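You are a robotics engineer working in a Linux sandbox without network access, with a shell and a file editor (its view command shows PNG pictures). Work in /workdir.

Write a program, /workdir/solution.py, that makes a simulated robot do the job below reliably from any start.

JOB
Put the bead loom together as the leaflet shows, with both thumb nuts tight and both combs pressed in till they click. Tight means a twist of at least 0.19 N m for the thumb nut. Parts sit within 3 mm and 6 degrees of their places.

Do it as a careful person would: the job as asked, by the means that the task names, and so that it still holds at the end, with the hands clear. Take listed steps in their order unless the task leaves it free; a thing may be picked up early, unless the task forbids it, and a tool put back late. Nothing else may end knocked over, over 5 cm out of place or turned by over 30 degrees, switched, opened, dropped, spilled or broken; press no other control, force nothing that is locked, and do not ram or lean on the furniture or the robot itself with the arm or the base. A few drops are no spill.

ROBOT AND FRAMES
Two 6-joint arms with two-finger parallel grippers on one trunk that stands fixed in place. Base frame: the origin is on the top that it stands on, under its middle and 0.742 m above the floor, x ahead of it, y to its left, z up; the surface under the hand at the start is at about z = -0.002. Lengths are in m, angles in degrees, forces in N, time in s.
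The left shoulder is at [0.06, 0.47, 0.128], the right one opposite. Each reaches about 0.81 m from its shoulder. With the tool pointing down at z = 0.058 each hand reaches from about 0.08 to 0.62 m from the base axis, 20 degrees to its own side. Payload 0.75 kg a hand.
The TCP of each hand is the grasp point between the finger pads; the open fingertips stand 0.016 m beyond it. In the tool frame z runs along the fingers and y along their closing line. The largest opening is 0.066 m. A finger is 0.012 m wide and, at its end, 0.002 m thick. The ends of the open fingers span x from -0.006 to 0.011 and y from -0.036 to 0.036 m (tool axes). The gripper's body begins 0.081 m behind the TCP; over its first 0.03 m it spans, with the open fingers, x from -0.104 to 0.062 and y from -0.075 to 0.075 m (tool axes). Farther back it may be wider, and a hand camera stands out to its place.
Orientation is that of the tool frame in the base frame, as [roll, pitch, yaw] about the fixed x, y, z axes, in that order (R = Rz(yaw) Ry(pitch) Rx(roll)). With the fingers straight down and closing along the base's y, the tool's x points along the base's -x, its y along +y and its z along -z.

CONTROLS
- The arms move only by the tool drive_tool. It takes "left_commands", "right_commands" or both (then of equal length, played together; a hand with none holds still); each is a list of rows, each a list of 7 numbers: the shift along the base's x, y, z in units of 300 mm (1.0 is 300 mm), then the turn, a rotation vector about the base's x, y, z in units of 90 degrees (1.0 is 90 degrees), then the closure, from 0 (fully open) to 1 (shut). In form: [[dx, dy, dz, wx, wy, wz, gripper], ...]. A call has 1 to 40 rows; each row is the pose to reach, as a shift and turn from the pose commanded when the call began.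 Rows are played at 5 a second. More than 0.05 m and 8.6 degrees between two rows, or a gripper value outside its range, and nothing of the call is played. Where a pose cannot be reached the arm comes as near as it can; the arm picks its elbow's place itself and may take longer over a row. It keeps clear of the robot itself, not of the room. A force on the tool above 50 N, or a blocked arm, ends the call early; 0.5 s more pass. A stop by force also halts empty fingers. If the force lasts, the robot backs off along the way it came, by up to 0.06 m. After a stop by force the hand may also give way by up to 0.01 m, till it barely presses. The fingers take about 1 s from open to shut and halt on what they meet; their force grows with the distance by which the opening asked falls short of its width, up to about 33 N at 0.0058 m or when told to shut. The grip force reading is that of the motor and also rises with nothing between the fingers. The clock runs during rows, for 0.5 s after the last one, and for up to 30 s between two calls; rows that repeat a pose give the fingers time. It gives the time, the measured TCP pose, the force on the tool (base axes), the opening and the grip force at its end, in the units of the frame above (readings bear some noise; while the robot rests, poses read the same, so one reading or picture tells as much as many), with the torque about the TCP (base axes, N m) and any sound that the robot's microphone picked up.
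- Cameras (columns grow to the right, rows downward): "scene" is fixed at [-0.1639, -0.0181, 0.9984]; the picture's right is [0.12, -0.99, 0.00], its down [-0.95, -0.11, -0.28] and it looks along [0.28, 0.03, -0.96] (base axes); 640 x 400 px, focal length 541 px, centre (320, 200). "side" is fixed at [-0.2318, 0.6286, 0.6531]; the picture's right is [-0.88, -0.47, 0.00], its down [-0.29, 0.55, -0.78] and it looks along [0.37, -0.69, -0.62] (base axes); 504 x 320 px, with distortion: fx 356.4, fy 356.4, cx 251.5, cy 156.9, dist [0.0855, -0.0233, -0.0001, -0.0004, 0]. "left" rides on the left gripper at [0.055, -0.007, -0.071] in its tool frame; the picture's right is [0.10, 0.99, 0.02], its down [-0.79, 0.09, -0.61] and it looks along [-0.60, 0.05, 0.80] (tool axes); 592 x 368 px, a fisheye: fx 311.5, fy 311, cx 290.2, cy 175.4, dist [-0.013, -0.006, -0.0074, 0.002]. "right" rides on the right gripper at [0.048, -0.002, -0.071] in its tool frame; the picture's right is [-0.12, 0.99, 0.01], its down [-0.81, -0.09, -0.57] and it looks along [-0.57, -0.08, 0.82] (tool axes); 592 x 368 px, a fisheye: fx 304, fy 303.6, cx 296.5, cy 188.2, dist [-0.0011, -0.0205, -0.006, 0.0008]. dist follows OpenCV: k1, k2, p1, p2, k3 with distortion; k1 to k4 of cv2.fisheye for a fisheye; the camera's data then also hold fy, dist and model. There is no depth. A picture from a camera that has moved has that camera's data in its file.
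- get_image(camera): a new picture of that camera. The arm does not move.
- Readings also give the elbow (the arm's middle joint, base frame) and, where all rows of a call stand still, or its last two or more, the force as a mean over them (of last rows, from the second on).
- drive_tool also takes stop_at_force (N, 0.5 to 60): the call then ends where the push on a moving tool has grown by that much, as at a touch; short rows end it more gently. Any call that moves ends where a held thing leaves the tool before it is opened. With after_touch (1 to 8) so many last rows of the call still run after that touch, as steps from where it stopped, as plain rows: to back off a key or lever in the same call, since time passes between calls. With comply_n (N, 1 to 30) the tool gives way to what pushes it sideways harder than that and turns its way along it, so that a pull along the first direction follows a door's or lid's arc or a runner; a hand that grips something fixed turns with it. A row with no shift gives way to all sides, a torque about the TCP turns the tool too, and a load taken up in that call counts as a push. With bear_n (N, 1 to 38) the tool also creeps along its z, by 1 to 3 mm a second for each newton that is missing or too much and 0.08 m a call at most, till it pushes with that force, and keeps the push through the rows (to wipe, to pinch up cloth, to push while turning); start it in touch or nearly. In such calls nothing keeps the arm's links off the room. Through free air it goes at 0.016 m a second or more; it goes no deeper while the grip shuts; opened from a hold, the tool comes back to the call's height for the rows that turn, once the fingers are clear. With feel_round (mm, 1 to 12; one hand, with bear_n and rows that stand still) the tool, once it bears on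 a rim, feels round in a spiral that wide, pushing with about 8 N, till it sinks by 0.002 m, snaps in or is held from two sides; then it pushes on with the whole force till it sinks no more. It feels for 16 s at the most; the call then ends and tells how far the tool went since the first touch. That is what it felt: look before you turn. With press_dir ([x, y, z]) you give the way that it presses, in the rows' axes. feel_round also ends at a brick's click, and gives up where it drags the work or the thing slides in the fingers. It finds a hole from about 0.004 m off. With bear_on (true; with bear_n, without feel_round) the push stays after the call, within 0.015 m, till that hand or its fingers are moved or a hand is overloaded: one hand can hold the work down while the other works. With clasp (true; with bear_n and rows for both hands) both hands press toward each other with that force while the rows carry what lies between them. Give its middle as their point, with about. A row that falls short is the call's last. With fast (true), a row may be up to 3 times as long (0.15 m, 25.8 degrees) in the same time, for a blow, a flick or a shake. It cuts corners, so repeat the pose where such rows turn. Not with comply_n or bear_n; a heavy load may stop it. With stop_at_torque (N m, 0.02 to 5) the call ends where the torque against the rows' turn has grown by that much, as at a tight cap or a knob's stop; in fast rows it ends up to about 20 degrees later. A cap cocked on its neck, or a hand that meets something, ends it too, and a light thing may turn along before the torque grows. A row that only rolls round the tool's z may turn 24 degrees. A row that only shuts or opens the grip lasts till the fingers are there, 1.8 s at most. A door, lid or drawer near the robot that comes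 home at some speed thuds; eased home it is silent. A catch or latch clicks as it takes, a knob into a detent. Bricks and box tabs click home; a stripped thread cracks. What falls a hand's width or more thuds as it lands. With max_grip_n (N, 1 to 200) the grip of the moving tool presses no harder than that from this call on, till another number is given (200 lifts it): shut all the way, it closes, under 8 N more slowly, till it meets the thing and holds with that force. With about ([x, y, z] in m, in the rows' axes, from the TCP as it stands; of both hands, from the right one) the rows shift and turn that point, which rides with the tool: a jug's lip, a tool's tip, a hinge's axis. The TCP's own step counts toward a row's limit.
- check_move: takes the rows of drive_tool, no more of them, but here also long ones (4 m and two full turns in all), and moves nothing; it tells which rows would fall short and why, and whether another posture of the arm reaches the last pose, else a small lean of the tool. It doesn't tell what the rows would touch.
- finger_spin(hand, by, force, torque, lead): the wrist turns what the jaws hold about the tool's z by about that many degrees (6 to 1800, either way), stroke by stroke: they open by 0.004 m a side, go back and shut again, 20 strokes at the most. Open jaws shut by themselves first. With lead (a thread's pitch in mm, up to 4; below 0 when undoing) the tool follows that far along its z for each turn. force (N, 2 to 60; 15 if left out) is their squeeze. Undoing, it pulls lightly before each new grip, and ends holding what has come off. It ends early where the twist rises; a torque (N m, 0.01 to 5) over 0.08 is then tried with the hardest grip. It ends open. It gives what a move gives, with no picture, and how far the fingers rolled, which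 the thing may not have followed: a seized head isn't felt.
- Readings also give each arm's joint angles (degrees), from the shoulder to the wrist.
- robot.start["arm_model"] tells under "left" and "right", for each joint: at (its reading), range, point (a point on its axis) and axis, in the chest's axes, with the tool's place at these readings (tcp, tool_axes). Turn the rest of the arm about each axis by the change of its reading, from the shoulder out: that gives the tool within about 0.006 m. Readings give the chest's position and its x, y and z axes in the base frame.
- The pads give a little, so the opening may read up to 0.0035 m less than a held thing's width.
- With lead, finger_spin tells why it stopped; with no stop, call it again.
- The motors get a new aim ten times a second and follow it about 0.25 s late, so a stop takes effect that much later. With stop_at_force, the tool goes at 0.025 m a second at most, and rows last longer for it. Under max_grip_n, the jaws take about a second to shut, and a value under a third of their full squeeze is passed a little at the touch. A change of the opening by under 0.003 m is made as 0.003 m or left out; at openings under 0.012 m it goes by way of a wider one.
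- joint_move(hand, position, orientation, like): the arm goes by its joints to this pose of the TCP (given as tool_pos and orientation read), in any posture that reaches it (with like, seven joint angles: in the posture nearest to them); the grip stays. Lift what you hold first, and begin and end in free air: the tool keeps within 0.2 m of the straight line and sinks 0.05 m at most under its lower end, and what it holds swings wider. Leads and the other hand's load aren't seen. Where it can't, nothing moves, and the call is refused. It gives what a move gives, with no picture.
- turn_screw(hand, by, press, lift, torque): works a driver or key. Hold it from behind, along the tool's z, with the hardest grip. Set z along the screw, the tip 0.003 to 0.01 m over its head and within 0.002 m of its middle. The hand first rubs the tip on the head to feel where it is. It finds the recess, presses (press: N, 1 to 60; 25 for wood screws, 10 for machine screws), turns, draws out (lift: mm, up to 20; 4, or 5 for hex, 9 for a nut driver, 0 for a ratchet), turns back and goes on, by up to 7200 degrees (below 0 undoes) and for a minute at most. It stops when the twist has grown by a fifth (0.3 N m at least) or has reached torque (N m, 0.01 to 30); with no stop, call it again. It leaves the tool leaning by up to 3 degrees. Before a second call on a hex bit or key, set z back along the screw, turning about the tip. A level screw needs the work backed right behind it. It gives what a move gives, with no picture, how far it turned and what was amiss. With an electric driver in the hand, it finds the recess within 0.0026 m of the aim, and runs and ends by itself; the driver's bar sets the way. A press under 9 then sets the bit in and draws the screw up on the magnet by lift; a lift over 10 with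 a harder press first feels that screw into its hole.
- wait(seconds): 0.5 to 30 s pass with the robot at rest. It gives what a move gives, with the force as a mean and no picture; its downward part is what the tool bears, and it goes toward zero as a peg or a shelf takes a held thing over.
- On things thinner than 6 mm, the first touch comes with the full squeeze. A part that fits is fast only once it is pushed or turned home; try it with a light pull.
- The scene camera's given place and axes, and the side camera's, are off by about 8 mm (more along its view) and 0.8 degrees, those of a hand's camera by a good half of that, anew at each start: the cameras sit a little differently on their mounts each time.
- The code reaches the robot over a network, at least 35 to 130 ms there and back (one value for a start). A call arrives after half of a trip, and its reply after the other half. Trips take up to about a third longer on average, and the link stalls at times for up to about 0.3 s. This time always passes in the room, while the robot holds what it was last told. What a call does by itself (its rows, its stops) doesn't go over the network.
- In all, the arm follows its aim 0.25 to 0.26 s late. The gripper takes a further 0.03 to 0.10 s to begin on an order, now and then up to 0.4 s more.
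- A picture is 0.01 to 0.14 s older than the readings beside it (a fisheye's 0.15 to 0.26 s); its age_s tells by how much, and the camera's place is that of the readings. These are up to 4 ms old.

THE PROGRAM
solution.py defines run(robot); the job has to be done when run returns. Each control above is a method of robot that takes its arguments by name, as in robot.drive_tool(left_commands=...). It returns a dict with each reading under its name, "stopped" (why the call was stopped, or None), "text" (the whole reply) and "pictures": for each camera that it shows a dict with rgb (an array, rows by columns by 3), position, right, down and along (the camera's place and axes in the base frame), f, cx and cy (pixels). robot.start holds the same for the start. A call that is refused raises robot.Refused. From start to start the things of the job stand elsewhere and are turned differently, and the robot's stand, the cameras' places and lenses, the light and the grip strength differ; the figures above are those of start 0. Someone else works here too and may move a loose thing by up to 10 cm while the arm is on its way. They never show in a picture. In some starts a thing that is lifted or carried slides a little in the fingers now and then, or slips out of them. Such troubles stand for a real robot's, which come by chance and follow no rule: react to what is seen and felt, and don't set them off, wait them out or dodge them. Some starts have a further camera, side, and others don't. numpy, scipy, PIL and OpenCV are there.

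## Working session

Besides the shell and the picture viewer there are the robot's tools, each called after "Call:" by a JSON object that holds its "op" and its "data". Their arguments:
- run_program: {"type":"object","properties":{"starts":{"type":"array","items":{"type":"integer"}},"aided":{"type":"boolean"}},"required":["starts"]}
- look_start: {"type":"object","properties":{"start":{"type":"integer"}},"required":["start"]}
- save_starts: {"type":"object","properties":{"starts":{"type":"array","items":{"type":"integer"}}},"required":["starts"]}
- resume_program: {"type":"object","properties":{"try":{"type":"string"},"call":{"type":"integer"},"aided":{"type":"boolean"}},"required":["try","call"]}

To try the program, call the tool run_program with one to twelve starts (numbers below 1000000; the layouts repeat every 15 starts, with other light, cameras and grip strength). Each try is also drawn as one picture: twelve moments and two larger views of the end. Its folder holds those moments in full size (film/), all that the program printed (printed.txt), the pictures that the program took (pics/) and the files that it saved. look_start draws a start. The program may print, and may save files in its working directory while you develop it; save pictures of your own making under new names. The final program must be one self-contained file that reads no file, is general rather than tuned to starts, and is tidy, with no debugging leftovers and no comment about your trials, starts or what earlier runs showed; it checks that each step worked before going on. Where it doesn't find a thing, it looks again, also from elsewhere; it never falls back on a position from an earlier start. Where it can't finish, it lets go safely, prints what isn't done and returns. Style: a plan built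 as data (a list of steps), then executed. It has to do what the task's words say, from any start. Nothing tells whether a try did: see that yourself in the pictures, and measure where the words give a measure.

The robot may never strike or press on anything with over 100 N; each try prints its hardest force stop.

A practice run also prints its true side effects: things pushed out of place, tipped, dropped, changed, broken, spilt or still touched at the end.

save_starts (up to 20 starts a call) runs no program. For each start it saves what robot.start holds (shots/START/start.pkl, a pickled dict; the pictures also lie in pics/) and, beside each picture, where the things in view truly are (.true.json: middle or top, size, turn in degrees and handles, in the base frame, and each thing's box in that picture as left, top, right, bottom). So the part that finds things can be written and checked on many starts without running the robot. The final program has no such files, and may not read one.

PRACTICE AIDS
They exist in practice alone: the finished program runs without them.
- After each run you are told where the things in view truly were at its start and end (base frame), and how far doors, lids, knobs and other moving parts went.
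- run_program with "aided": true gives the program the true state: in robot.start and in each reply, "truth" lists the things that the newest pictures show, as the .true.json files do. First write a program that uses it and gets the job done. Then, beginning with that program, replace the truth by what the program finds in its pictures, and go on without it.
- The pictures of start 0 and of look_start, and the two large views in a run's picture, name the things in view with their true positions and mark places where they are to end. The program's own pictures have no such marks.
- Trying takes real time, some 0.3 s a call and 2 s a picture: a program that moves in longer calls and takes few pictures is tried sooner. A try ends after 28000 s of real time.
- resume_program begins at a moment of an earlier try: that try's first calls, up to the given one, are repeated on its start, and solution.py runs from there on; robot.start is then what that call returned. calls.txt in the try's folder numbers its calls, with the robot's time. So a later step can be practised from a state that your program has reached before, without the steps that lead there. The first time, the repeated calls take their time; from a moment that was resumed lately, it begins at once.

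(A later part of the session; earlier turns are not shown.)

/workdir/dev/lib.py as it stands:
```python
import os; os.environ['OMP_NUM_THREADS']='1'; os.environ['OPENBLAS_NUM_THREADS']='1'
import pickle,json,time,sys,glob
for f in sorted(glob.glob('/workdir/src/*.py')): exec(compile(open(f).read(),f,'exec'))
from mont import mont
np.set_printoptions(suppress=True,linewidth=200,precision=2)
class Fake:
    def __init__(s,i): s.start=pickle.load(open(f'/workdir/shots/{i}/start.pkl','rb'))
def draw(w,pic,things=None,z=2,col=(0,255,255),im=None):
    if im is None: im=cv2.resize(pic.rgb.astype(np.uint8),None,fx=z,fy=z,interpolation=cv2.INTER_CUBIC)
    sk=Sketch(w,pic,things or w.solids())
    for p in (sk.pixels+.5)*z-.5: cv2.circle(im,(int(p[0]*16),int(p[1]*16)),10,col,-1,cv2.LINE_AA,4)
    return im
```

```bash
cd /workdir && python3 dev/br.py 012_start9 "STEP fit right roller" "TROUBLE" vf | cut -c1-400
```

```text
STEP fit right roller | 
604:18 (196.2,268.1,163.5) F(4,-7,-0) M0.04 w65.9  | c | chose 16.9 5.6 0.0 0.0 | 
606:11 (163.3,-321.3,80.6) F(0,-1,5) M0.01 w65.9  | P63 | fit 0.67 chi 11 s=0.984 base:0.44/41 Rend:0.24/15 Rboard:0.88/153 Rroller:0.72/101 Rspool:0.69/125 (0.3s) | look right roller 0.7 1 | 
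608:4 (163.7,-322.3,50.8) F(1,3,3) M-0.06 w35.9  | P64 | fit 0.73 chi 2 s=0.984 base:0.43/26 Rboard:0.86/125 Rroller:0.72/125 Rspool:0.76/136 (0.2s) | look right roller 0.7 1 | 
610:3 (165.6,-319.9,43.3) F(1,-0,4) M0.02 w35.9  | 
611:5 (165.8,-320.3,30.3) F(-1,-0,2) M0.03 w28.9  | 
612:1 max_grip_n=200 (165.6,-320.4,29.8) F(1,-2,3) M-0.04 w25.4 
```

```bash
cd /workdir && python3 dev/br.py 012_start9 "TROUBLE" "XXX" | cut -c1-700; grep -n "max_grip_n=200" runs/012_start9/trace.txt | tail -4 | cut -c1-200; for s in 5 6 8; do python3 dev/br.py 012_start$s "STEP fit right roller" "in hand" v | tail -4 | cut -c1-150;python3 dev/br.py 012_start$s "STEP fit left roller" "in hand" v | tail -4 | cut -c1-150; done
```

```text
TROUBLE the fingers missed the right roller | 
STEP fit right roller | P65 | likely 0.3 [169.2 -319.2 17.7] | P66 | close [(0.4, 0), (0.4, 0), (0.3, 0), (0.3, 0), (0.3, 0)] | FOUND [168.2 -318.5 19.7] 95.4 0.5 | c | chose 17.8 5.4 0.5 0.0 | P67 | look right roller 0.7 1 | P68 | look right roller 0.7 1 | 
TROUBLE the fingers missed the right roller | 
STEP fit right roller | P69 | likely 0.2 [168.2 -317.8 19.2] | P70 | close [(0.5, 0), (0.4, 0), (0.4, 0), (0.4, 0), (0.4, 0)] | FOUND [168.0 -318.5 19.1] 95.5 0.3 | c | chose 17.6 5.5 0.3 0.0 | P71 | look right roller 0.7 1 | P72 | look right roller 0.7 1 | 
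TROUBLE the fingers missed the right roller | 
STEP fit right roller | P73 | likely 0.3 [168.0 -318.9 18.9] | P74 | close [(0.4, 0), (0.3, 0), (0.3, 0), (0.2, 0), (0.1, 0)] | P75 | P76 | P77 | P78 | P79 | 
TROUBLE the right roller is nowhere to be seen | 
STEP fit right roller | P80 | likely 0.3 [168.1 -318.9 18.8] | P81 | close [(0.4, 0), (0.3, 0), (0.3, 0), (0.3, 0), (0.1, 0)] | P82 | P83 | P84 | P85 | P86 | 
TROUBLE the right roller is nowhere to be seen | 
STEP fit right roller | P87 | likely 0.2 [168.1 -319.1 18.6] | P88 | close [(0.4, 0), (0.3, 0), (0.3, 0), (0.3, 0), (0.1, 0)] | P89 | P90 | P91 | P92 | P93 | 
TROUBLE the right roller is nowhere to be seen | 
1497:581  left=1 max_grip_n=200 t=875.5 p=[0.051, 0.2323, 0.0366] F=[0.7, -0.4, 6.1] Mz=0.02 w=0.0035  
1588:612  right=1 max_grip_n=200 t=928.4 p=[0.1656, -0.3204, 0.0298] F=[0.9, -1.9, 3.1] Mz=-0.04 w=0.0254  
1650:627  right=1 max_grip_n=200 t=959.2 p=[0.1652, -0.3209, 0.0302] F=[0.8, 1.2, 5.2] Mz=0.02 w=0.0254  
1714:642  right=1 max_grip_n=200 t=991.1 p=[0.1653, -0.32, 0.03] F=[0.0, -0.2, 8.0] Mz=0.12 w=0.0254  
561:3 (125.1,-320.1,35.1) F(-2,-5,20) M0.06 w28.1  | 
562:1 max_grip_n=200 (125.5,-318.4,35.1) F(-1,-0,9) M-0.02 w19.0  | 
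563:5 (124.9,-318.8,46.6) F(1,1,-7) M0.0 w19.4  | 
564:3 (123.5,-319.4,55.6) F(2,1,-7) M-0.06 w19.4  | P65 | look 0.8 1 | look right roller 0.8 1
592:4 (171.7,300.9,32.8) F(2,-1,5) M0.08 w29.6  | 
593:1 max_grip_n=200 (171.7,300.9,32.7) F(0,-0,7) M-0.04 w19.4  | 
594:5 (172.4,299.5,49.0) F(0,0,-8) M-0.04 w19.4  | 
595:3 (172.8,299.0,62.2) F(-0,-0,-8) M0.0 w19.4  | P72 | look 0.7 1 | look left roller 0.8 1
891:2 (174.3,-304.5,32.4) F(-4,-4,-1) M0.02 w30.1  | 
892:1 max_grip_n=200 (174.3,-304.5,32.4) F(-2,-2,0) M-0.06 w19.9  | 
893:5 (174.5,-304.2,47.5) F(0,0,-8) M-0.02 w19.9  | 
894:3 (175.0,-302.7,60.2) F(0,-0,-8) M-0.03 w19.9  | P73 | look 0.8 1 | look right roller 0.8 1
926:2 (153.7,322.1,34.5) F(-1,1,-3) M0.01 w30.4  | 
927:1 max_grip_n=200 (154.2,321.7,34.3) F(0,0,-0) M0.05 w19.9  | 
928:5 (153.6,319.1,51.4) F(-0,-0,-8) M0.0 w19.9  | 
929:3 (153.5,317.8,64.9) F(2,0,-8) M0.0 w19.9  | P80 | look 0.8 1 | look left roller 0.8 1
697:5 (119.3,-319.0,23.9) F(0,1,6) M-0.02 w28.1  | 
698:1 max_grip_n=200 (119.6,-318.5,23.8) F(0,-1,16) M-0.06 w17.5  | 
699:4 (119.3,-315.7,40.5) F(1,1,-8) M0.02 w17.5  | 
700:3 (119.1,-313.2,54.6) F(2,0,-9) M0.01 w17.5  | P77 | look 0.8 1 | look right roller 0.8 1
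744:2 (154.7,326.0,23.0) F(-0,-0,-3) M-0.02 w28.1  | 
745:1 max_grip_n=200 (154.6,326.1,24.7) F(1,-1,0) M-0.07 w17.3  | 
746:5 (154.8,325.8,39.1) F(-0,0,-8) M-0.04 w17.3  | 
747:3 (154.3,326.4,51.5) F(1,-0,-8) M-0.06 w17.3  | P86 | look 0.9 1 | look left roller 0.8 1
```

```bash
cd /workdir && python3 dev/br.py 012_start6 "sweep 28 0.6" "STEP fit left nut" v | cut -c1-150 | sed -n 1,75p
```

```text
sweep 28 0.6 [1.1 -1.1 0.8] | 
309:3 fast=True (112.3,-15.7,45.6) F(-0,-4,-3) M-0.03 w36.0  | 
310:1 max_grip_n=200 (112.4,-15.7,45.6) F(-0,-5,1) M0.02 w26.2  | 
311:4 (113.3,-14.5,45.7) F(-0,-1,-0) M-0.02 w26.2  | wring -0.0 | 
312:4 (113.8,-13.4,45.7) F(-0,3,1) M0.03 w26.2  | wring 0.0 | 
313:4 (114.8,-13.4,45.7) F(-2,-1,1) M-0.03 w26.2  | wring -0.0 | 
314:4 (117.1,-14.9,45.6) F(-2,-11,0) M-0.01 w26.2  | wring -0.0 | 
315:2 (117.1,-15.2,45.7) F(0,-5,0) M0.09 w26.2  | wring 0.1 | 
316:1 (117.1,-15.0,45.7) F(-1,-3,-1) M0.03 w35.3  | 
317:4 fast=True (113.3,-13.5,46.1) F(-1,3,2) M0.01 w35.3  | 
318:2 (112.9,-15.3,46.2) F(-0,-7,-2) M-0.03 w35.3  | 
319:1 max_grip_n=200 (113.1,-15.4,46.2) F(-1,-4,-0) M0.02 w26.2  | 
320:4 (113.5,-14.1,46.3) F(-1,-7,0) M0.18 w26.2  | wring 0.2 | 
321:3 (113.5,-14.1,46.2) F(1,2,8) M0.11 w26.2  | 
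322:3 (113.8,-14.2,45.9) F(-1,8,10) M0.19 w26.2  | wring 0.2 | 
323:3 (114.1,-14.9,45.4) F(-1,3,5) M0.12 w26.2  | wring 0.1 | 
324:3 (114.6,-14.0,44.6) F(-1,-2,3) M0.26 w26.2  | wring 0.3 | 
325:3 (114.7,-14.0,44.5) F(-0,5,10) M0.23 w26.2  | 
326:2 (114.8,-14.2,44.1) F(-2,-2,8) M0.18 w25.9  | wring 0.2 | 
327:3 (114.8,-14.2,44.1) F(-1,6,12) M0.14 w25.9  | 
328:3 (114.9,-14.5,42.7) F(-3,5,12) M0.13 w25.9  | wring 0.1 | 
329:2 (114.8,-14.4,42.7) F(0,-3,-0) M0.0 w25.9  | 
330:1 (114.5,-14.4,42.7) F(1,-4,-1) M0.0 w36.0  | 
331:1 (115.6,-13.5,52.3) F(-0,-1,-5) M0.01 w36.0  | 
332:3 (116.0,-13.4,44.3) F(-1,-4,1) M-0.02 w36.0  | 
333:4 fast=True (112.7,-15.1,44.6) F(-0,-6,-2) M-0.03 w36.0  | 
334:1 max_grip_n=200 (112.8,-15.1,44.6) F(-0,-6,0) M-0.01 w26.2  | 
335:4 (113.7,-14.4,44.7) F(-1,-4,-1) M0.19 w26.2  | wring 0.2 | 
336:3 (113.8,-14.3,44.6) F(-1,4,15) M0.08 w26.2  | 
337:3 (114.0,-14.3,44.4) F(-0,2,5) M0.34 w26.2  | wring 0.3 | 
338:3 (114.0,-14.3,44.3) F(1,7,16) M0.18 w26.2  | 
339:2 (114.1,-14.4,44.2) F(-1,1,8) M0.27 w26.2  | wring 0.3 | 
340:2 (114.2,-14.3,43.7) F(-2,4,14) M0.22 w26.2  | wring 0.2 | 
341:3 (114.5,-14.4,43.0) F(-2,1,8) M0.23 w26.2  | wring 0.2 | 
342:3 (114.8,-14.4,42.5) F(-2,6,10) M0.07 w26.2  | wring 0.1 | 
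343:2 (114.8,-13.7,42.5) F(0,2,2) M-0.01 w26.2  | 
344:1 (114.8,-13.8,42.5) F(-1,-8,-2) M-0.01 w35.3  | 
345:1 (115.4,-14.0,50.9) F(-0,-0,-6) M0.0 w35.3  | 
346:3 (116.8,-13.1,45.4) F(-0,-4,1) M0.02 w35.3  | 
347:3 fast=True (113.0,-16.0,45.1) F(-1,-8,-3) M-0.03 w35.3  | 
348:1 max_grip_n=200 (112.9,-16.0,45.2) F(-1,-2,0) M-0.01 w26.2  | 
349:4 (112.5,-14.0,45.1) F(-1,-0,-1) M0.07 w26.2  | wring 0.1 | 
350:4 (114.0,-12.6,45.2) F(0,5,1) M0.26 w26.2  | wring 0.3 | 
351:3 (114.0,-12.6,45.1) F(1,8,11) M0.28 w26.2  | 
352:2 (114.5,-14.3,45.0) F(-1,1,2) M0.29 w26.2  | wring 0.3 | 
353:3 (114.5,-14.4,45.0) F(-2,3,11) M0.2 w26.2  | 
354:2 (114.7,-14.4,44.7) F(-1,2,10) M0.24 w26.2  | wring 0.2 | 
355:2 (115.1,-14.6,44.2) F(-2,1,7) M0.19 w26.6  | wring 0.2 | 
356:3 (114.9,-14.5,42.4) F(0,6,17) M-0.07 w26.6  | 
357:3 (115.4,-14.5,41.3) F(-1,-2,11) M0.08 w26.2  | wring 0.1 | 
358:3 (115.7,-14.7,41.3) F(-1,-4,10) M0.11 w26.2  | wring 0.1 | 
359:2 (115.4,-14.6,41.4) F(-1,-6,0) M-0.03 w26.2  | 
360:1 (116.5,-13.2,41.2) F(-0,0,-0) M0.0 w35.3  | 
361:1 (117.0,-13.4,52.1) F(-0,1,-6) M0.05 w35.3  | 
362:3 (117.8,-11.8,49.4) F(-0,4,4) M0.01 w35.3  | 
363:3 (118.1,-15.5,43.6) F(1,-3,2) M-0.01 w35.3  | 
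364:1 (116.1,-14.4,49.7) F(1,-1,-6) M0.11 w35.3  | 
365:3 (115.9,-12.8,46.5) F(1,9,1) M0.0 w35.3  | 
366:4 fast=True (113.4,-15.0,46.8) F(0,-2,0) M-0.04 w35.3  | 
367:1 max_grip_n=200 (113.3,-15.5,46.8) F(-1,-7,-0) M-0.08 w26.6  | 
368:4 (113.6,-15.5,46.8) F(0,-1,0) M0.16 w26.2  | wring 0.2 | 
369:3 (113.6,-15.4,46.8) F(0,2,9) M0.15 w26.2  | 
370:3 (113.6,-14.6,46.4) F(2,4,9) M0.18 w26.2  | wring 0.2 | 
371:3 (113.9,-14.5,46.2) F(-1,0,6) M0.14 w26.2  | wring 0.1 | 
372:3 (114.7,-14.5,45.7) F(-1,2,7) M0.36 w26.2  | wring 0.4 | 
373:3 (114.7,-14.5,45.6) F(-2,2,8) M0.26 w26.2  | 
374:2 (114.8,-14.6,45.5) F(-2,-8,7) M0.28 w26.2  | wring 0.3 | 
375:3 (114.9,-14.5,45.4) F(-1,2,16) M0.14 w26.2  | 
376:2 (114.9,-14.5,44.5) F(-2,3,9) M0.21 w26.6  | wring 0.2 | 
377:2 (114.8,-14.4,44.5) F(-0,-4,1) M-0.04 w26.6  | 
378:1 (114.4,-13.8,44.7) F(-1,-1,-1) M0.0 w35.3  | 
379:2 fast=True (114.4,-14.2,44.7) F(-1,-1,-1) M-0.07 w35.3  | P32 | look base 0.6 1 | seated 0.6 122.8 [0.7 -0.2 0.5] | 
sweep 24 0.5 [-1.0 -0.3 0.5] | 
381:2 fast=True (114.1,-14.2,44.7) F(0,0,-1) M0.0 w35.3  | 
```

```bash
cd /workdir && python3 dev/br.py 012_start8 "STEP fit right comb" "STEP fit right roller" | cut -c1-2600
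```

```text
STEP fit right comb | c | chose 3.9 85.3 0.0 0.0 | P48 | look right comb 0.8 1 | P49 | look right comb 0.8 1 | P50 | look 0.8 1 | look right comb 0.6 2 | in hand [7.9 1.2 -4.1 -2.4 10.1 1.1] | c | chose 13.9 -29.5 10.8 0.3 | P51 | look base 0.8 1 | look right comb 0.6 1 | P52 | look base 0.7 1 | look right comb 0.6 1 | hover [0.8 -0.9 10.1 0.3 -0.3 -0.5] | trimmed [0.3 -0.1 9.8 0.3 -0.1 -0.0] | touch [0.6 0.1 7.2 0.4 -0.2 0.2] | 562:bear_n=4 feel_round=3 F 10.7 ['the right tool went since the first touch: [-0.0062, -0.003, -0.0002]'] | felt [-5.9 -3.3 7.0 -0.4 0.0 0.1] | P53 | look base 0.7 1 | look right comb 0.7 1 | seen [-1.2 0.5 5.8 -1.4 -0.9 -0.1] | P54 | look base 0.7 1 | look right comb 0.6 1 | hover [0.7 -0.9 11.4 0.4 0.2 -0.5] | trimmed [-0.3 -0.1 11.1 0.6 0.5 -0.1] | touch [-0.0 0.8 10.5 0.7 0.2 0.1] | 570:bear_n=4 feel_round=3 F 9.3 ['the right tool went since the first touch: [-0.0033, -0.0058, -0.0044]'] | felt [-1.8 -4.2 5.8 0.8 -3.6 -3.3] | P55 | look base 0.7 1 | look right comb 0.6 1 | seen [-1.7 0.7 6.3 2.9 0.3 -1.8] | P56 | look base 0.7 1 | look right comb 0.6 2 | hover [-1.0 -0.9 13.6 -0.1 -0.8 -3.8] | trimmed [1.2 -0.6 14.2 0.2 -1.5 -4.5] | touch [-4.2 1.5 7.6 1.4 -1.6 -2.8] | 588:bear_n=4 feel_round=3 F 1.3 ['the right tool went since the first touch: [-0.0024, -0.0044, -0.0003]'] | felt [-6.9 -2.9 7.3 1.2 -0.8 -2.9] | P57 | look base 0.7 1 | look right comb 0.6 1 | seen [-1.8 0.2 6.2 0.5 -1.9 -1.3] | P58 | look base 0.8 1 | look right comb 0.5 2 | hover [5.5 0.9 17.6 6.3 -7.0 -2.8] | trimmed [0.1 -0.7 18.3 6.0 -5.9 -4.2] | touch [-2.9 0.2 16.2 1.9 -1.9 -2.5] | 606:bear_n=4 feel_round=3 F 4.9 ['the right tool went since the first touch: [-0.002, -0.0048, 0.0001]'] | felt [-3.8 -4.0 16.1 2.3 -3.4 -7.4] | P59 | look base 0.7 1 | look right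 comb 0.6 2 | seen [-2.4 -8.4 13.4 -5.1 -4.4 -8.5] | 
TROUBLE the right comb does not go in | 
STEP fit right comb | c | chose 17.8 -33.4 9.2 0.8 | P60 | look base 0.7 1 | look right comb 0.6 1 | P61 | look base 0.7 1 | look right comb 0.7 1 | hover [2.7 -2.7 21.9 1.5 -3.1 -9.8] | trimmed [1.6 -0.7 22.8 0.8 -3.0 -9.5] | touch [-10.1 -7.2 9.7 1.4 -1.4 -7.9] | 629:bear_n=4 feel_round=3 F 5.5 STOP5 it sank and bears again, or is held from two sides [sync] ['the right tool went sinc | felt [-4.3 -12.8 -6.4 2.2 -1.4 -7.5] | down [-9.5 -7.7 -1.9 3.0 0.1 -6.5] | P62 | look base 0.7 1 | look right comb 0.7 1 | seen [-8.7 -8.7 -2.8 2.1 -2.1 -6.6] | P63 | look base 0.7 1 | look right comb 0.7 1 | hover [0.2 -2.4 9.2 0.3 -1.0 0.1] | trimmed [-0.1 0.1 8.8 1.0 -0.9 -0.3] | touch [-1.2 0.2 3.1 0.2 -0.1 0.1] | 639:bear_n=4 feel_round=3 F 3.4 STOP5 it sank and bears again, or is held from two sides [sync] ['the right tool went sinc | felt [-1.9 2.9 1.3 1.1 0.3 0.1] | down [-1.8 4.1 1.2 1.4 0.2 0.0] | P64 | look base 0.7 1 | look right comb 0.7 1 | seen [-2.0 1.0 2.3 0.7 0.8 -0.0] | P65 | look base 0.7 1 | seated 0.6 83.2 [0.3 -0.6 0.3] | 
STEP fit left comb | c | chose 8.2 -88.2 0.0 0.0 | P66 | look left comb 0.7 1 | P67 | look left comb 0.7 1 | P68 | look 0.9 1 | look left comb 0.7 1 | in hand [-0.6 -0.1 0.5 0.0 -0.7 0.3] | c | chose 0.5 -34.5 0.5 0.0 | P69 | look base 0.7 1 | look left comb 0.7 1 | P70 | look base 0.7 1 | look left comb 0.7 1 | hover [0.3 0.5 9.2 0.2 0.6 0.0] | trimmed [0.2 0.1 9.2 0.1 0.6 0.1] | touch [1.0 0.1 0.2 0.2 0.2 0.2] | down [1.1 -0.3 0.1 0.2 0.1 0.2] | down [1.1 -0.3 0.1 0.2 0.1 0.2] | P71 | look base 0.7 1 | look left comb 0.7 1 | seen [1.5 -0.2 -0.9 0.2 -1.4 -0.2] | P72 | look base 0.7 1 | seated 0.7 91.3 [0.5 -0.4 0.9] | 
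STEP click left comb | P73 | look base 0.7 1 | seated 0.7 82.9 [0.6 -0.4 0.7] | 684: F 15.0 ['heard: snap'] | pressed 14 15.0 [-0.3 -1.1 -1.6] | P74 | look base 0.7 1 | seated 0.7 82.7 [0.7 -0.5 0.4]
```

```bash
cd /workdir && python3 dev/br.py 012_start8 "STEP fit right comb" "STEP fit left comb" vs | cut -c1-170 | sed -n 4,62p; cd dev && python3 ov.py 012_start8 "[49,50,52,54,58,61]" z
```

```text
544:11 (51.2,-239.0,78.8) F(1,0,6) M0.0 w66.0  | short [-2.5 -1.0 0.0] | P48 | look right comb 0.8 1 | 
546:4 (52.2,-240.2,50.8) F(1,1,6) M0.0 w20.5  | short [-2.5 0.4 -0.2] | P49 | look right comb 0.8 1 | 
548:3 (51.0,-240.4,39.4) F(1,1,6) M0.02 w20.5  | short [-0.9 0.2 0.5] | 
549:4 (49.8,-241.0,28.6) F(1,-0,7) M-0.02 w13.6  | short [0.5 0.7 -0.5] | 
550:1 max_grip_n=200 (49.5,-241.1,28.4) F(2,3,6) M-0.01 w3.7  | 
551:5 (49.3,-241.0,43.7) F(0,0,-9) M-0.02 w3.5  | 
552:3 (49.3,-240.3,57.1) F(-1,1,-9) M0.02 w3.5  | short [-0.2 -0.6 -1.6] | P50 | look 0.8 1 | look right comb 0.6 2 | in hand [7.9 1.2 -4.1 -2.4 10.1 1.1] | c | chose 13.
555:21 (133.3,-121.0,102.6) F(-0,-0,4) M-0.01 w3.5  | short [-1.0 -2.0 2.5] | P51 | look base 0.8 1 | look right comb 0.6 1 | 
557:5 (126.9,-117.3,100.5) F(1,2,4) M-0.06 w3.5  | short [0.7 -0.1 -0.8] | 
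558:4 (128.1,-118.3,91.9) F(-1,1,5) M-0.02 w3.5  | short [-0.4 0.7 -0.2] | P52 | look base 0.7 1 | look right comb 0.6 1 | hover [0.8 -0.9 10.1 0.3 -0.3 -0.5] | 
560:2 (127.8,-117.6,91.6) F(-0,-1,-1) M-0.05 w3.5  | short [-0.5 0.1 0.3] | trimmed [0.3 -0.1 9.8 0.3 -0.1 -0.0] | 
561:6 (128.1,-117.5,89.0) F(-2,3,22) M-0.06 w3.5  | touch [0.6 0.1 7.2 0.4 -0.2 0.2] | 
562:5 bear_n=4 feel_round=3 (121.6,-120.6,88.9) F(-5,-15,11) M0.05 w3.5 ['the right tool went since the first touch: [-0.0062, -0.003, -0.0002]'] | felt [-5.9 -3.3 7.0 -0
564:5 (119.9,-118.7,104.5) F(1,2,-6) M0.06 w3.5  | 
565:5 (120.8,-120.2,95.8) F(0,13,-1) M-0.03 w3.5  | short [2.7 -1.6 -3.0] | 
566:3 (123.8,-122.5,94.3) F(1,12,-0) M-0.03 w3.5  | short [-0.3 0.7 -1.5] | P54 | look base 0.7 1 | look right comb 0.6 1 | hover [0.7 -0.9 11.4 0.4 0.2 -0.5] | 
568:2 (123.0,-121.7,93.9) F(-0,-1,-2) M0.0 w3.5  | short [0.2 0.1 0.4] | trimmed [-0.3 -0.1 11.1 0.6 0.5 -0.1] | 
569:7 (123.3,-120.9,93.3) F(-2,-0,25) M0.07 w3.5  | touch [-0.0 0.8 10.5 0.7 0.2 0.1] | 
570:5 bear_n=4 feel_round=3 (120.0,-127.2,88.6) F(-3,-16,9) M0.2 w3.5 ['the right tool went since the first touch: [-0.0033, -0.0058, -0.0044]'] | felt [-1.8 -4.2 5.8 0.8
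572:4 (118.1,-128.5,101.0) F(0,-1,-7) M0.06 w3.5  | 
573:4 (119.7,-127.9,94.6) F(-1,-10,-2) M0.08 w3.5  | short [1.9 0.7 -2.2] | 
574:2 (121.0,-126.8,95.4) F(-2,-13,1) M0.05 w3.5  | short [0.5 -0.3 -2.9] | 
575:2 (121.3,-126.6,95.3) F(-3,3,15) M0.04 w3.5  | short [0.2 -0.5 -2.8] | 
576:2 (122.1,-126.9,95.5) F(-2,4,1) M0.1 w3.5  | short [-2.0 -1.1 -0.2] | 
577:2 (123.5,-128.8,96.3) F(0,0,-2) M0.03 w3.5  | short [-3.8 0.5 -0.8] | 
578:2 (123.0,-128.5,96.1) F(-0,2,-1) M0.0 w3.5  | short [-3.4 0.4 0.2] | 
579:2 (122.1,-128.0,95.7) F(0,-2,-1) M0.01 w3.5  | short [-2.4 -0.1 0.4] | 
580:2 (121.9,-128.0,95.7) F(-1,-1,-2) M0.08 w3.5  | short [-2.1 -0.1 0.0] | P56 | look base 0.7 1 | look right comb 0.6 2 | hover [-1.0 -0.9 13.6 -0.1 -0.8 -3.8] | 
582:2 (125.6,-127.7,96.5) F(-0,2,1) M-0.09 w3.5  | short [-2.8 0.5 -1.0] | 
583:2 (124.5,-127.8,96.4) F(0,-1,-0) M0.03 w3.5  | short [-2.3 0.4 0.1] | 
584:2 (124.5,-127.8,96.4) F(-0,-2,-1) M0.0 w3.5  | short [-2.2 0.4 -0.0] | 
585:2 (123.6,-128.0,96.2) F(-1,-1,-0) M0.02 w3.5  | short [-1.4 0.6 0.2] | 
586:2 (123.6,-128.0,96.2) F(0,-2,0) M0.0 w3.5  | short [-1.2 0.7 -0.0] | trimmed [1.2 -0.6 14.2 0.2 -1.5 -4.5] | 
587:8 (118.4,-126.4,89.4) F(0,5,17) M0.03 w3.7  | touch [-4.2 1.5 7.6 1.4 -1.6 -2.8] | 
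588:5 bear_n=4 feel_round=3 (115.9,-130.6,89.2) F(0,-3,1) M0.03 w3.5 ['the right tool went since the first touch: [-0.0024, -0.0044, -0.0003]'] | felt [-6.9 -2.9 7.3 1.2 
590:4 (109.8,-132.3,107.6) F(-1,1,-7) M0.1 w3.5  | 
591:6 (109.9,-133.6,100.3) F(-0,2,5) M-0.06 w3.5  | short [8.4 3.1 -7.5] | 
592:4 (115.9,-130.5,96.5) F(-0,-10,-1) M-0.06 w3.5  | short [2.4 -0.0 -3.7] | 
593:3 (117.0,-130.6,95.4) F(-0,3,6) M-0.16 w3.5  | short [1.3 0.1 -2.6] | 
594:2 (119.4,-133.0,96.3) F(0,-0,-2) M0.04 w3.5  | short [-2.1 1.3 -0.9] | 
595:2 (118.4,-132.8,96.1) F(-0,-6,-2) M0.01 w3.5  | short [-1.3 1.4 0.2] | 
596:2 (118.4,-132.8,96.1) F(1,-6,-2) M0.02 w3.5  | short [-1.2 1.4 0.0] | 
597:2 (118.4,-132.3,96.5) F(-0,-8,-2) M-0.02 w3.5  | short [-1.2 0.9 -0.4] | 
598:2 (117.9,-131.9,96.5) F(-0,-4,-2) M-0.08 w3.5  | short [-0.7 0.5 0.0] | P58 | look base 0.8 1 | look right comb 0.5 2 | hover [5.5 0.9 17.6 6.3 -7.0 -2.8] | 
600:2 (113.4,-133.8,97.4) F(0,-7,-4) M0.09 w3.5  | short [-1.7 0.5 -0.7] | 
601:2 (112.5,-133.5,97.4) F(-1,-1,0) M-0.04 w3.5  | short [-0.5 0.2 0.0] | 
602:2 (112.5,-133.5,97.4) F(1,-7,-2) M-0.06 w3.5  | short [-0.4 0.1 0.0] | 
603:2 (112.5,-133.4,97.4) F(0,-7,-3) M-0.01 w3.5  | short [-0.4 0.0 -0.0] | 
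604:2 (112.5,-133.4,97.4) F(-0,-7,-3) M0.02 w3.5  | short [-0.4 0.0 0.0] | trimmed [0.1 -0.7 18.3 6.0 -5.9 -4.2] | 
605:10 (110.7,-130.8,96.1) F(-1,-14,11) M0.09 w3.5  | touch [-2.9 0.2 16.2 1.9 -1.9 -2.5] | 
606:5 bear_n=4 feel_round=3 (108.9,-135.6,96.0) F(4,1,5) M-0.01 w3.5 ['the right tool went since the first touch: [-0.002, -0.0048, 0.0001]'] | felt [-3.8 -4.0 16.1 2.3 -
608:4 (97.6,-141.8,113.9) F(1,6,-4) M0.06 w3.5  | 
TROUBLE the right comb does not go in | 
STEP fit right comb | 
609:6 (80.3,-147.2,161.3) F(0,1,-6) M0.06 w3.5  | short [14.3 8.2 -13.0] | c | chose 17.8 -33.4 9.2 0.8 | 
611:11 (110.3,-139.9,114.3) F(0,1,5) M-0.02 w3.5  | short [7.4 6.2 -10.5] | P60 | look base 0.7 1 | look right comb 0.6 1 | 
613:5 (107.1,-134.6,113.5) F(-1,1,6) M-0.09 w3.5  | short [4.7 6.3 -12.4] | 
614:8 (107.5,-130.4,105.5) F(-0,-9,-0) M-0.03 w3.5  | short [4.4 2.0 -12.3] | 
615:5 (107.6,-129.9,105.0) F(-1,-7,1) M-0.05 w3.5  | short [4.3 1.5 -11.8] | 
```

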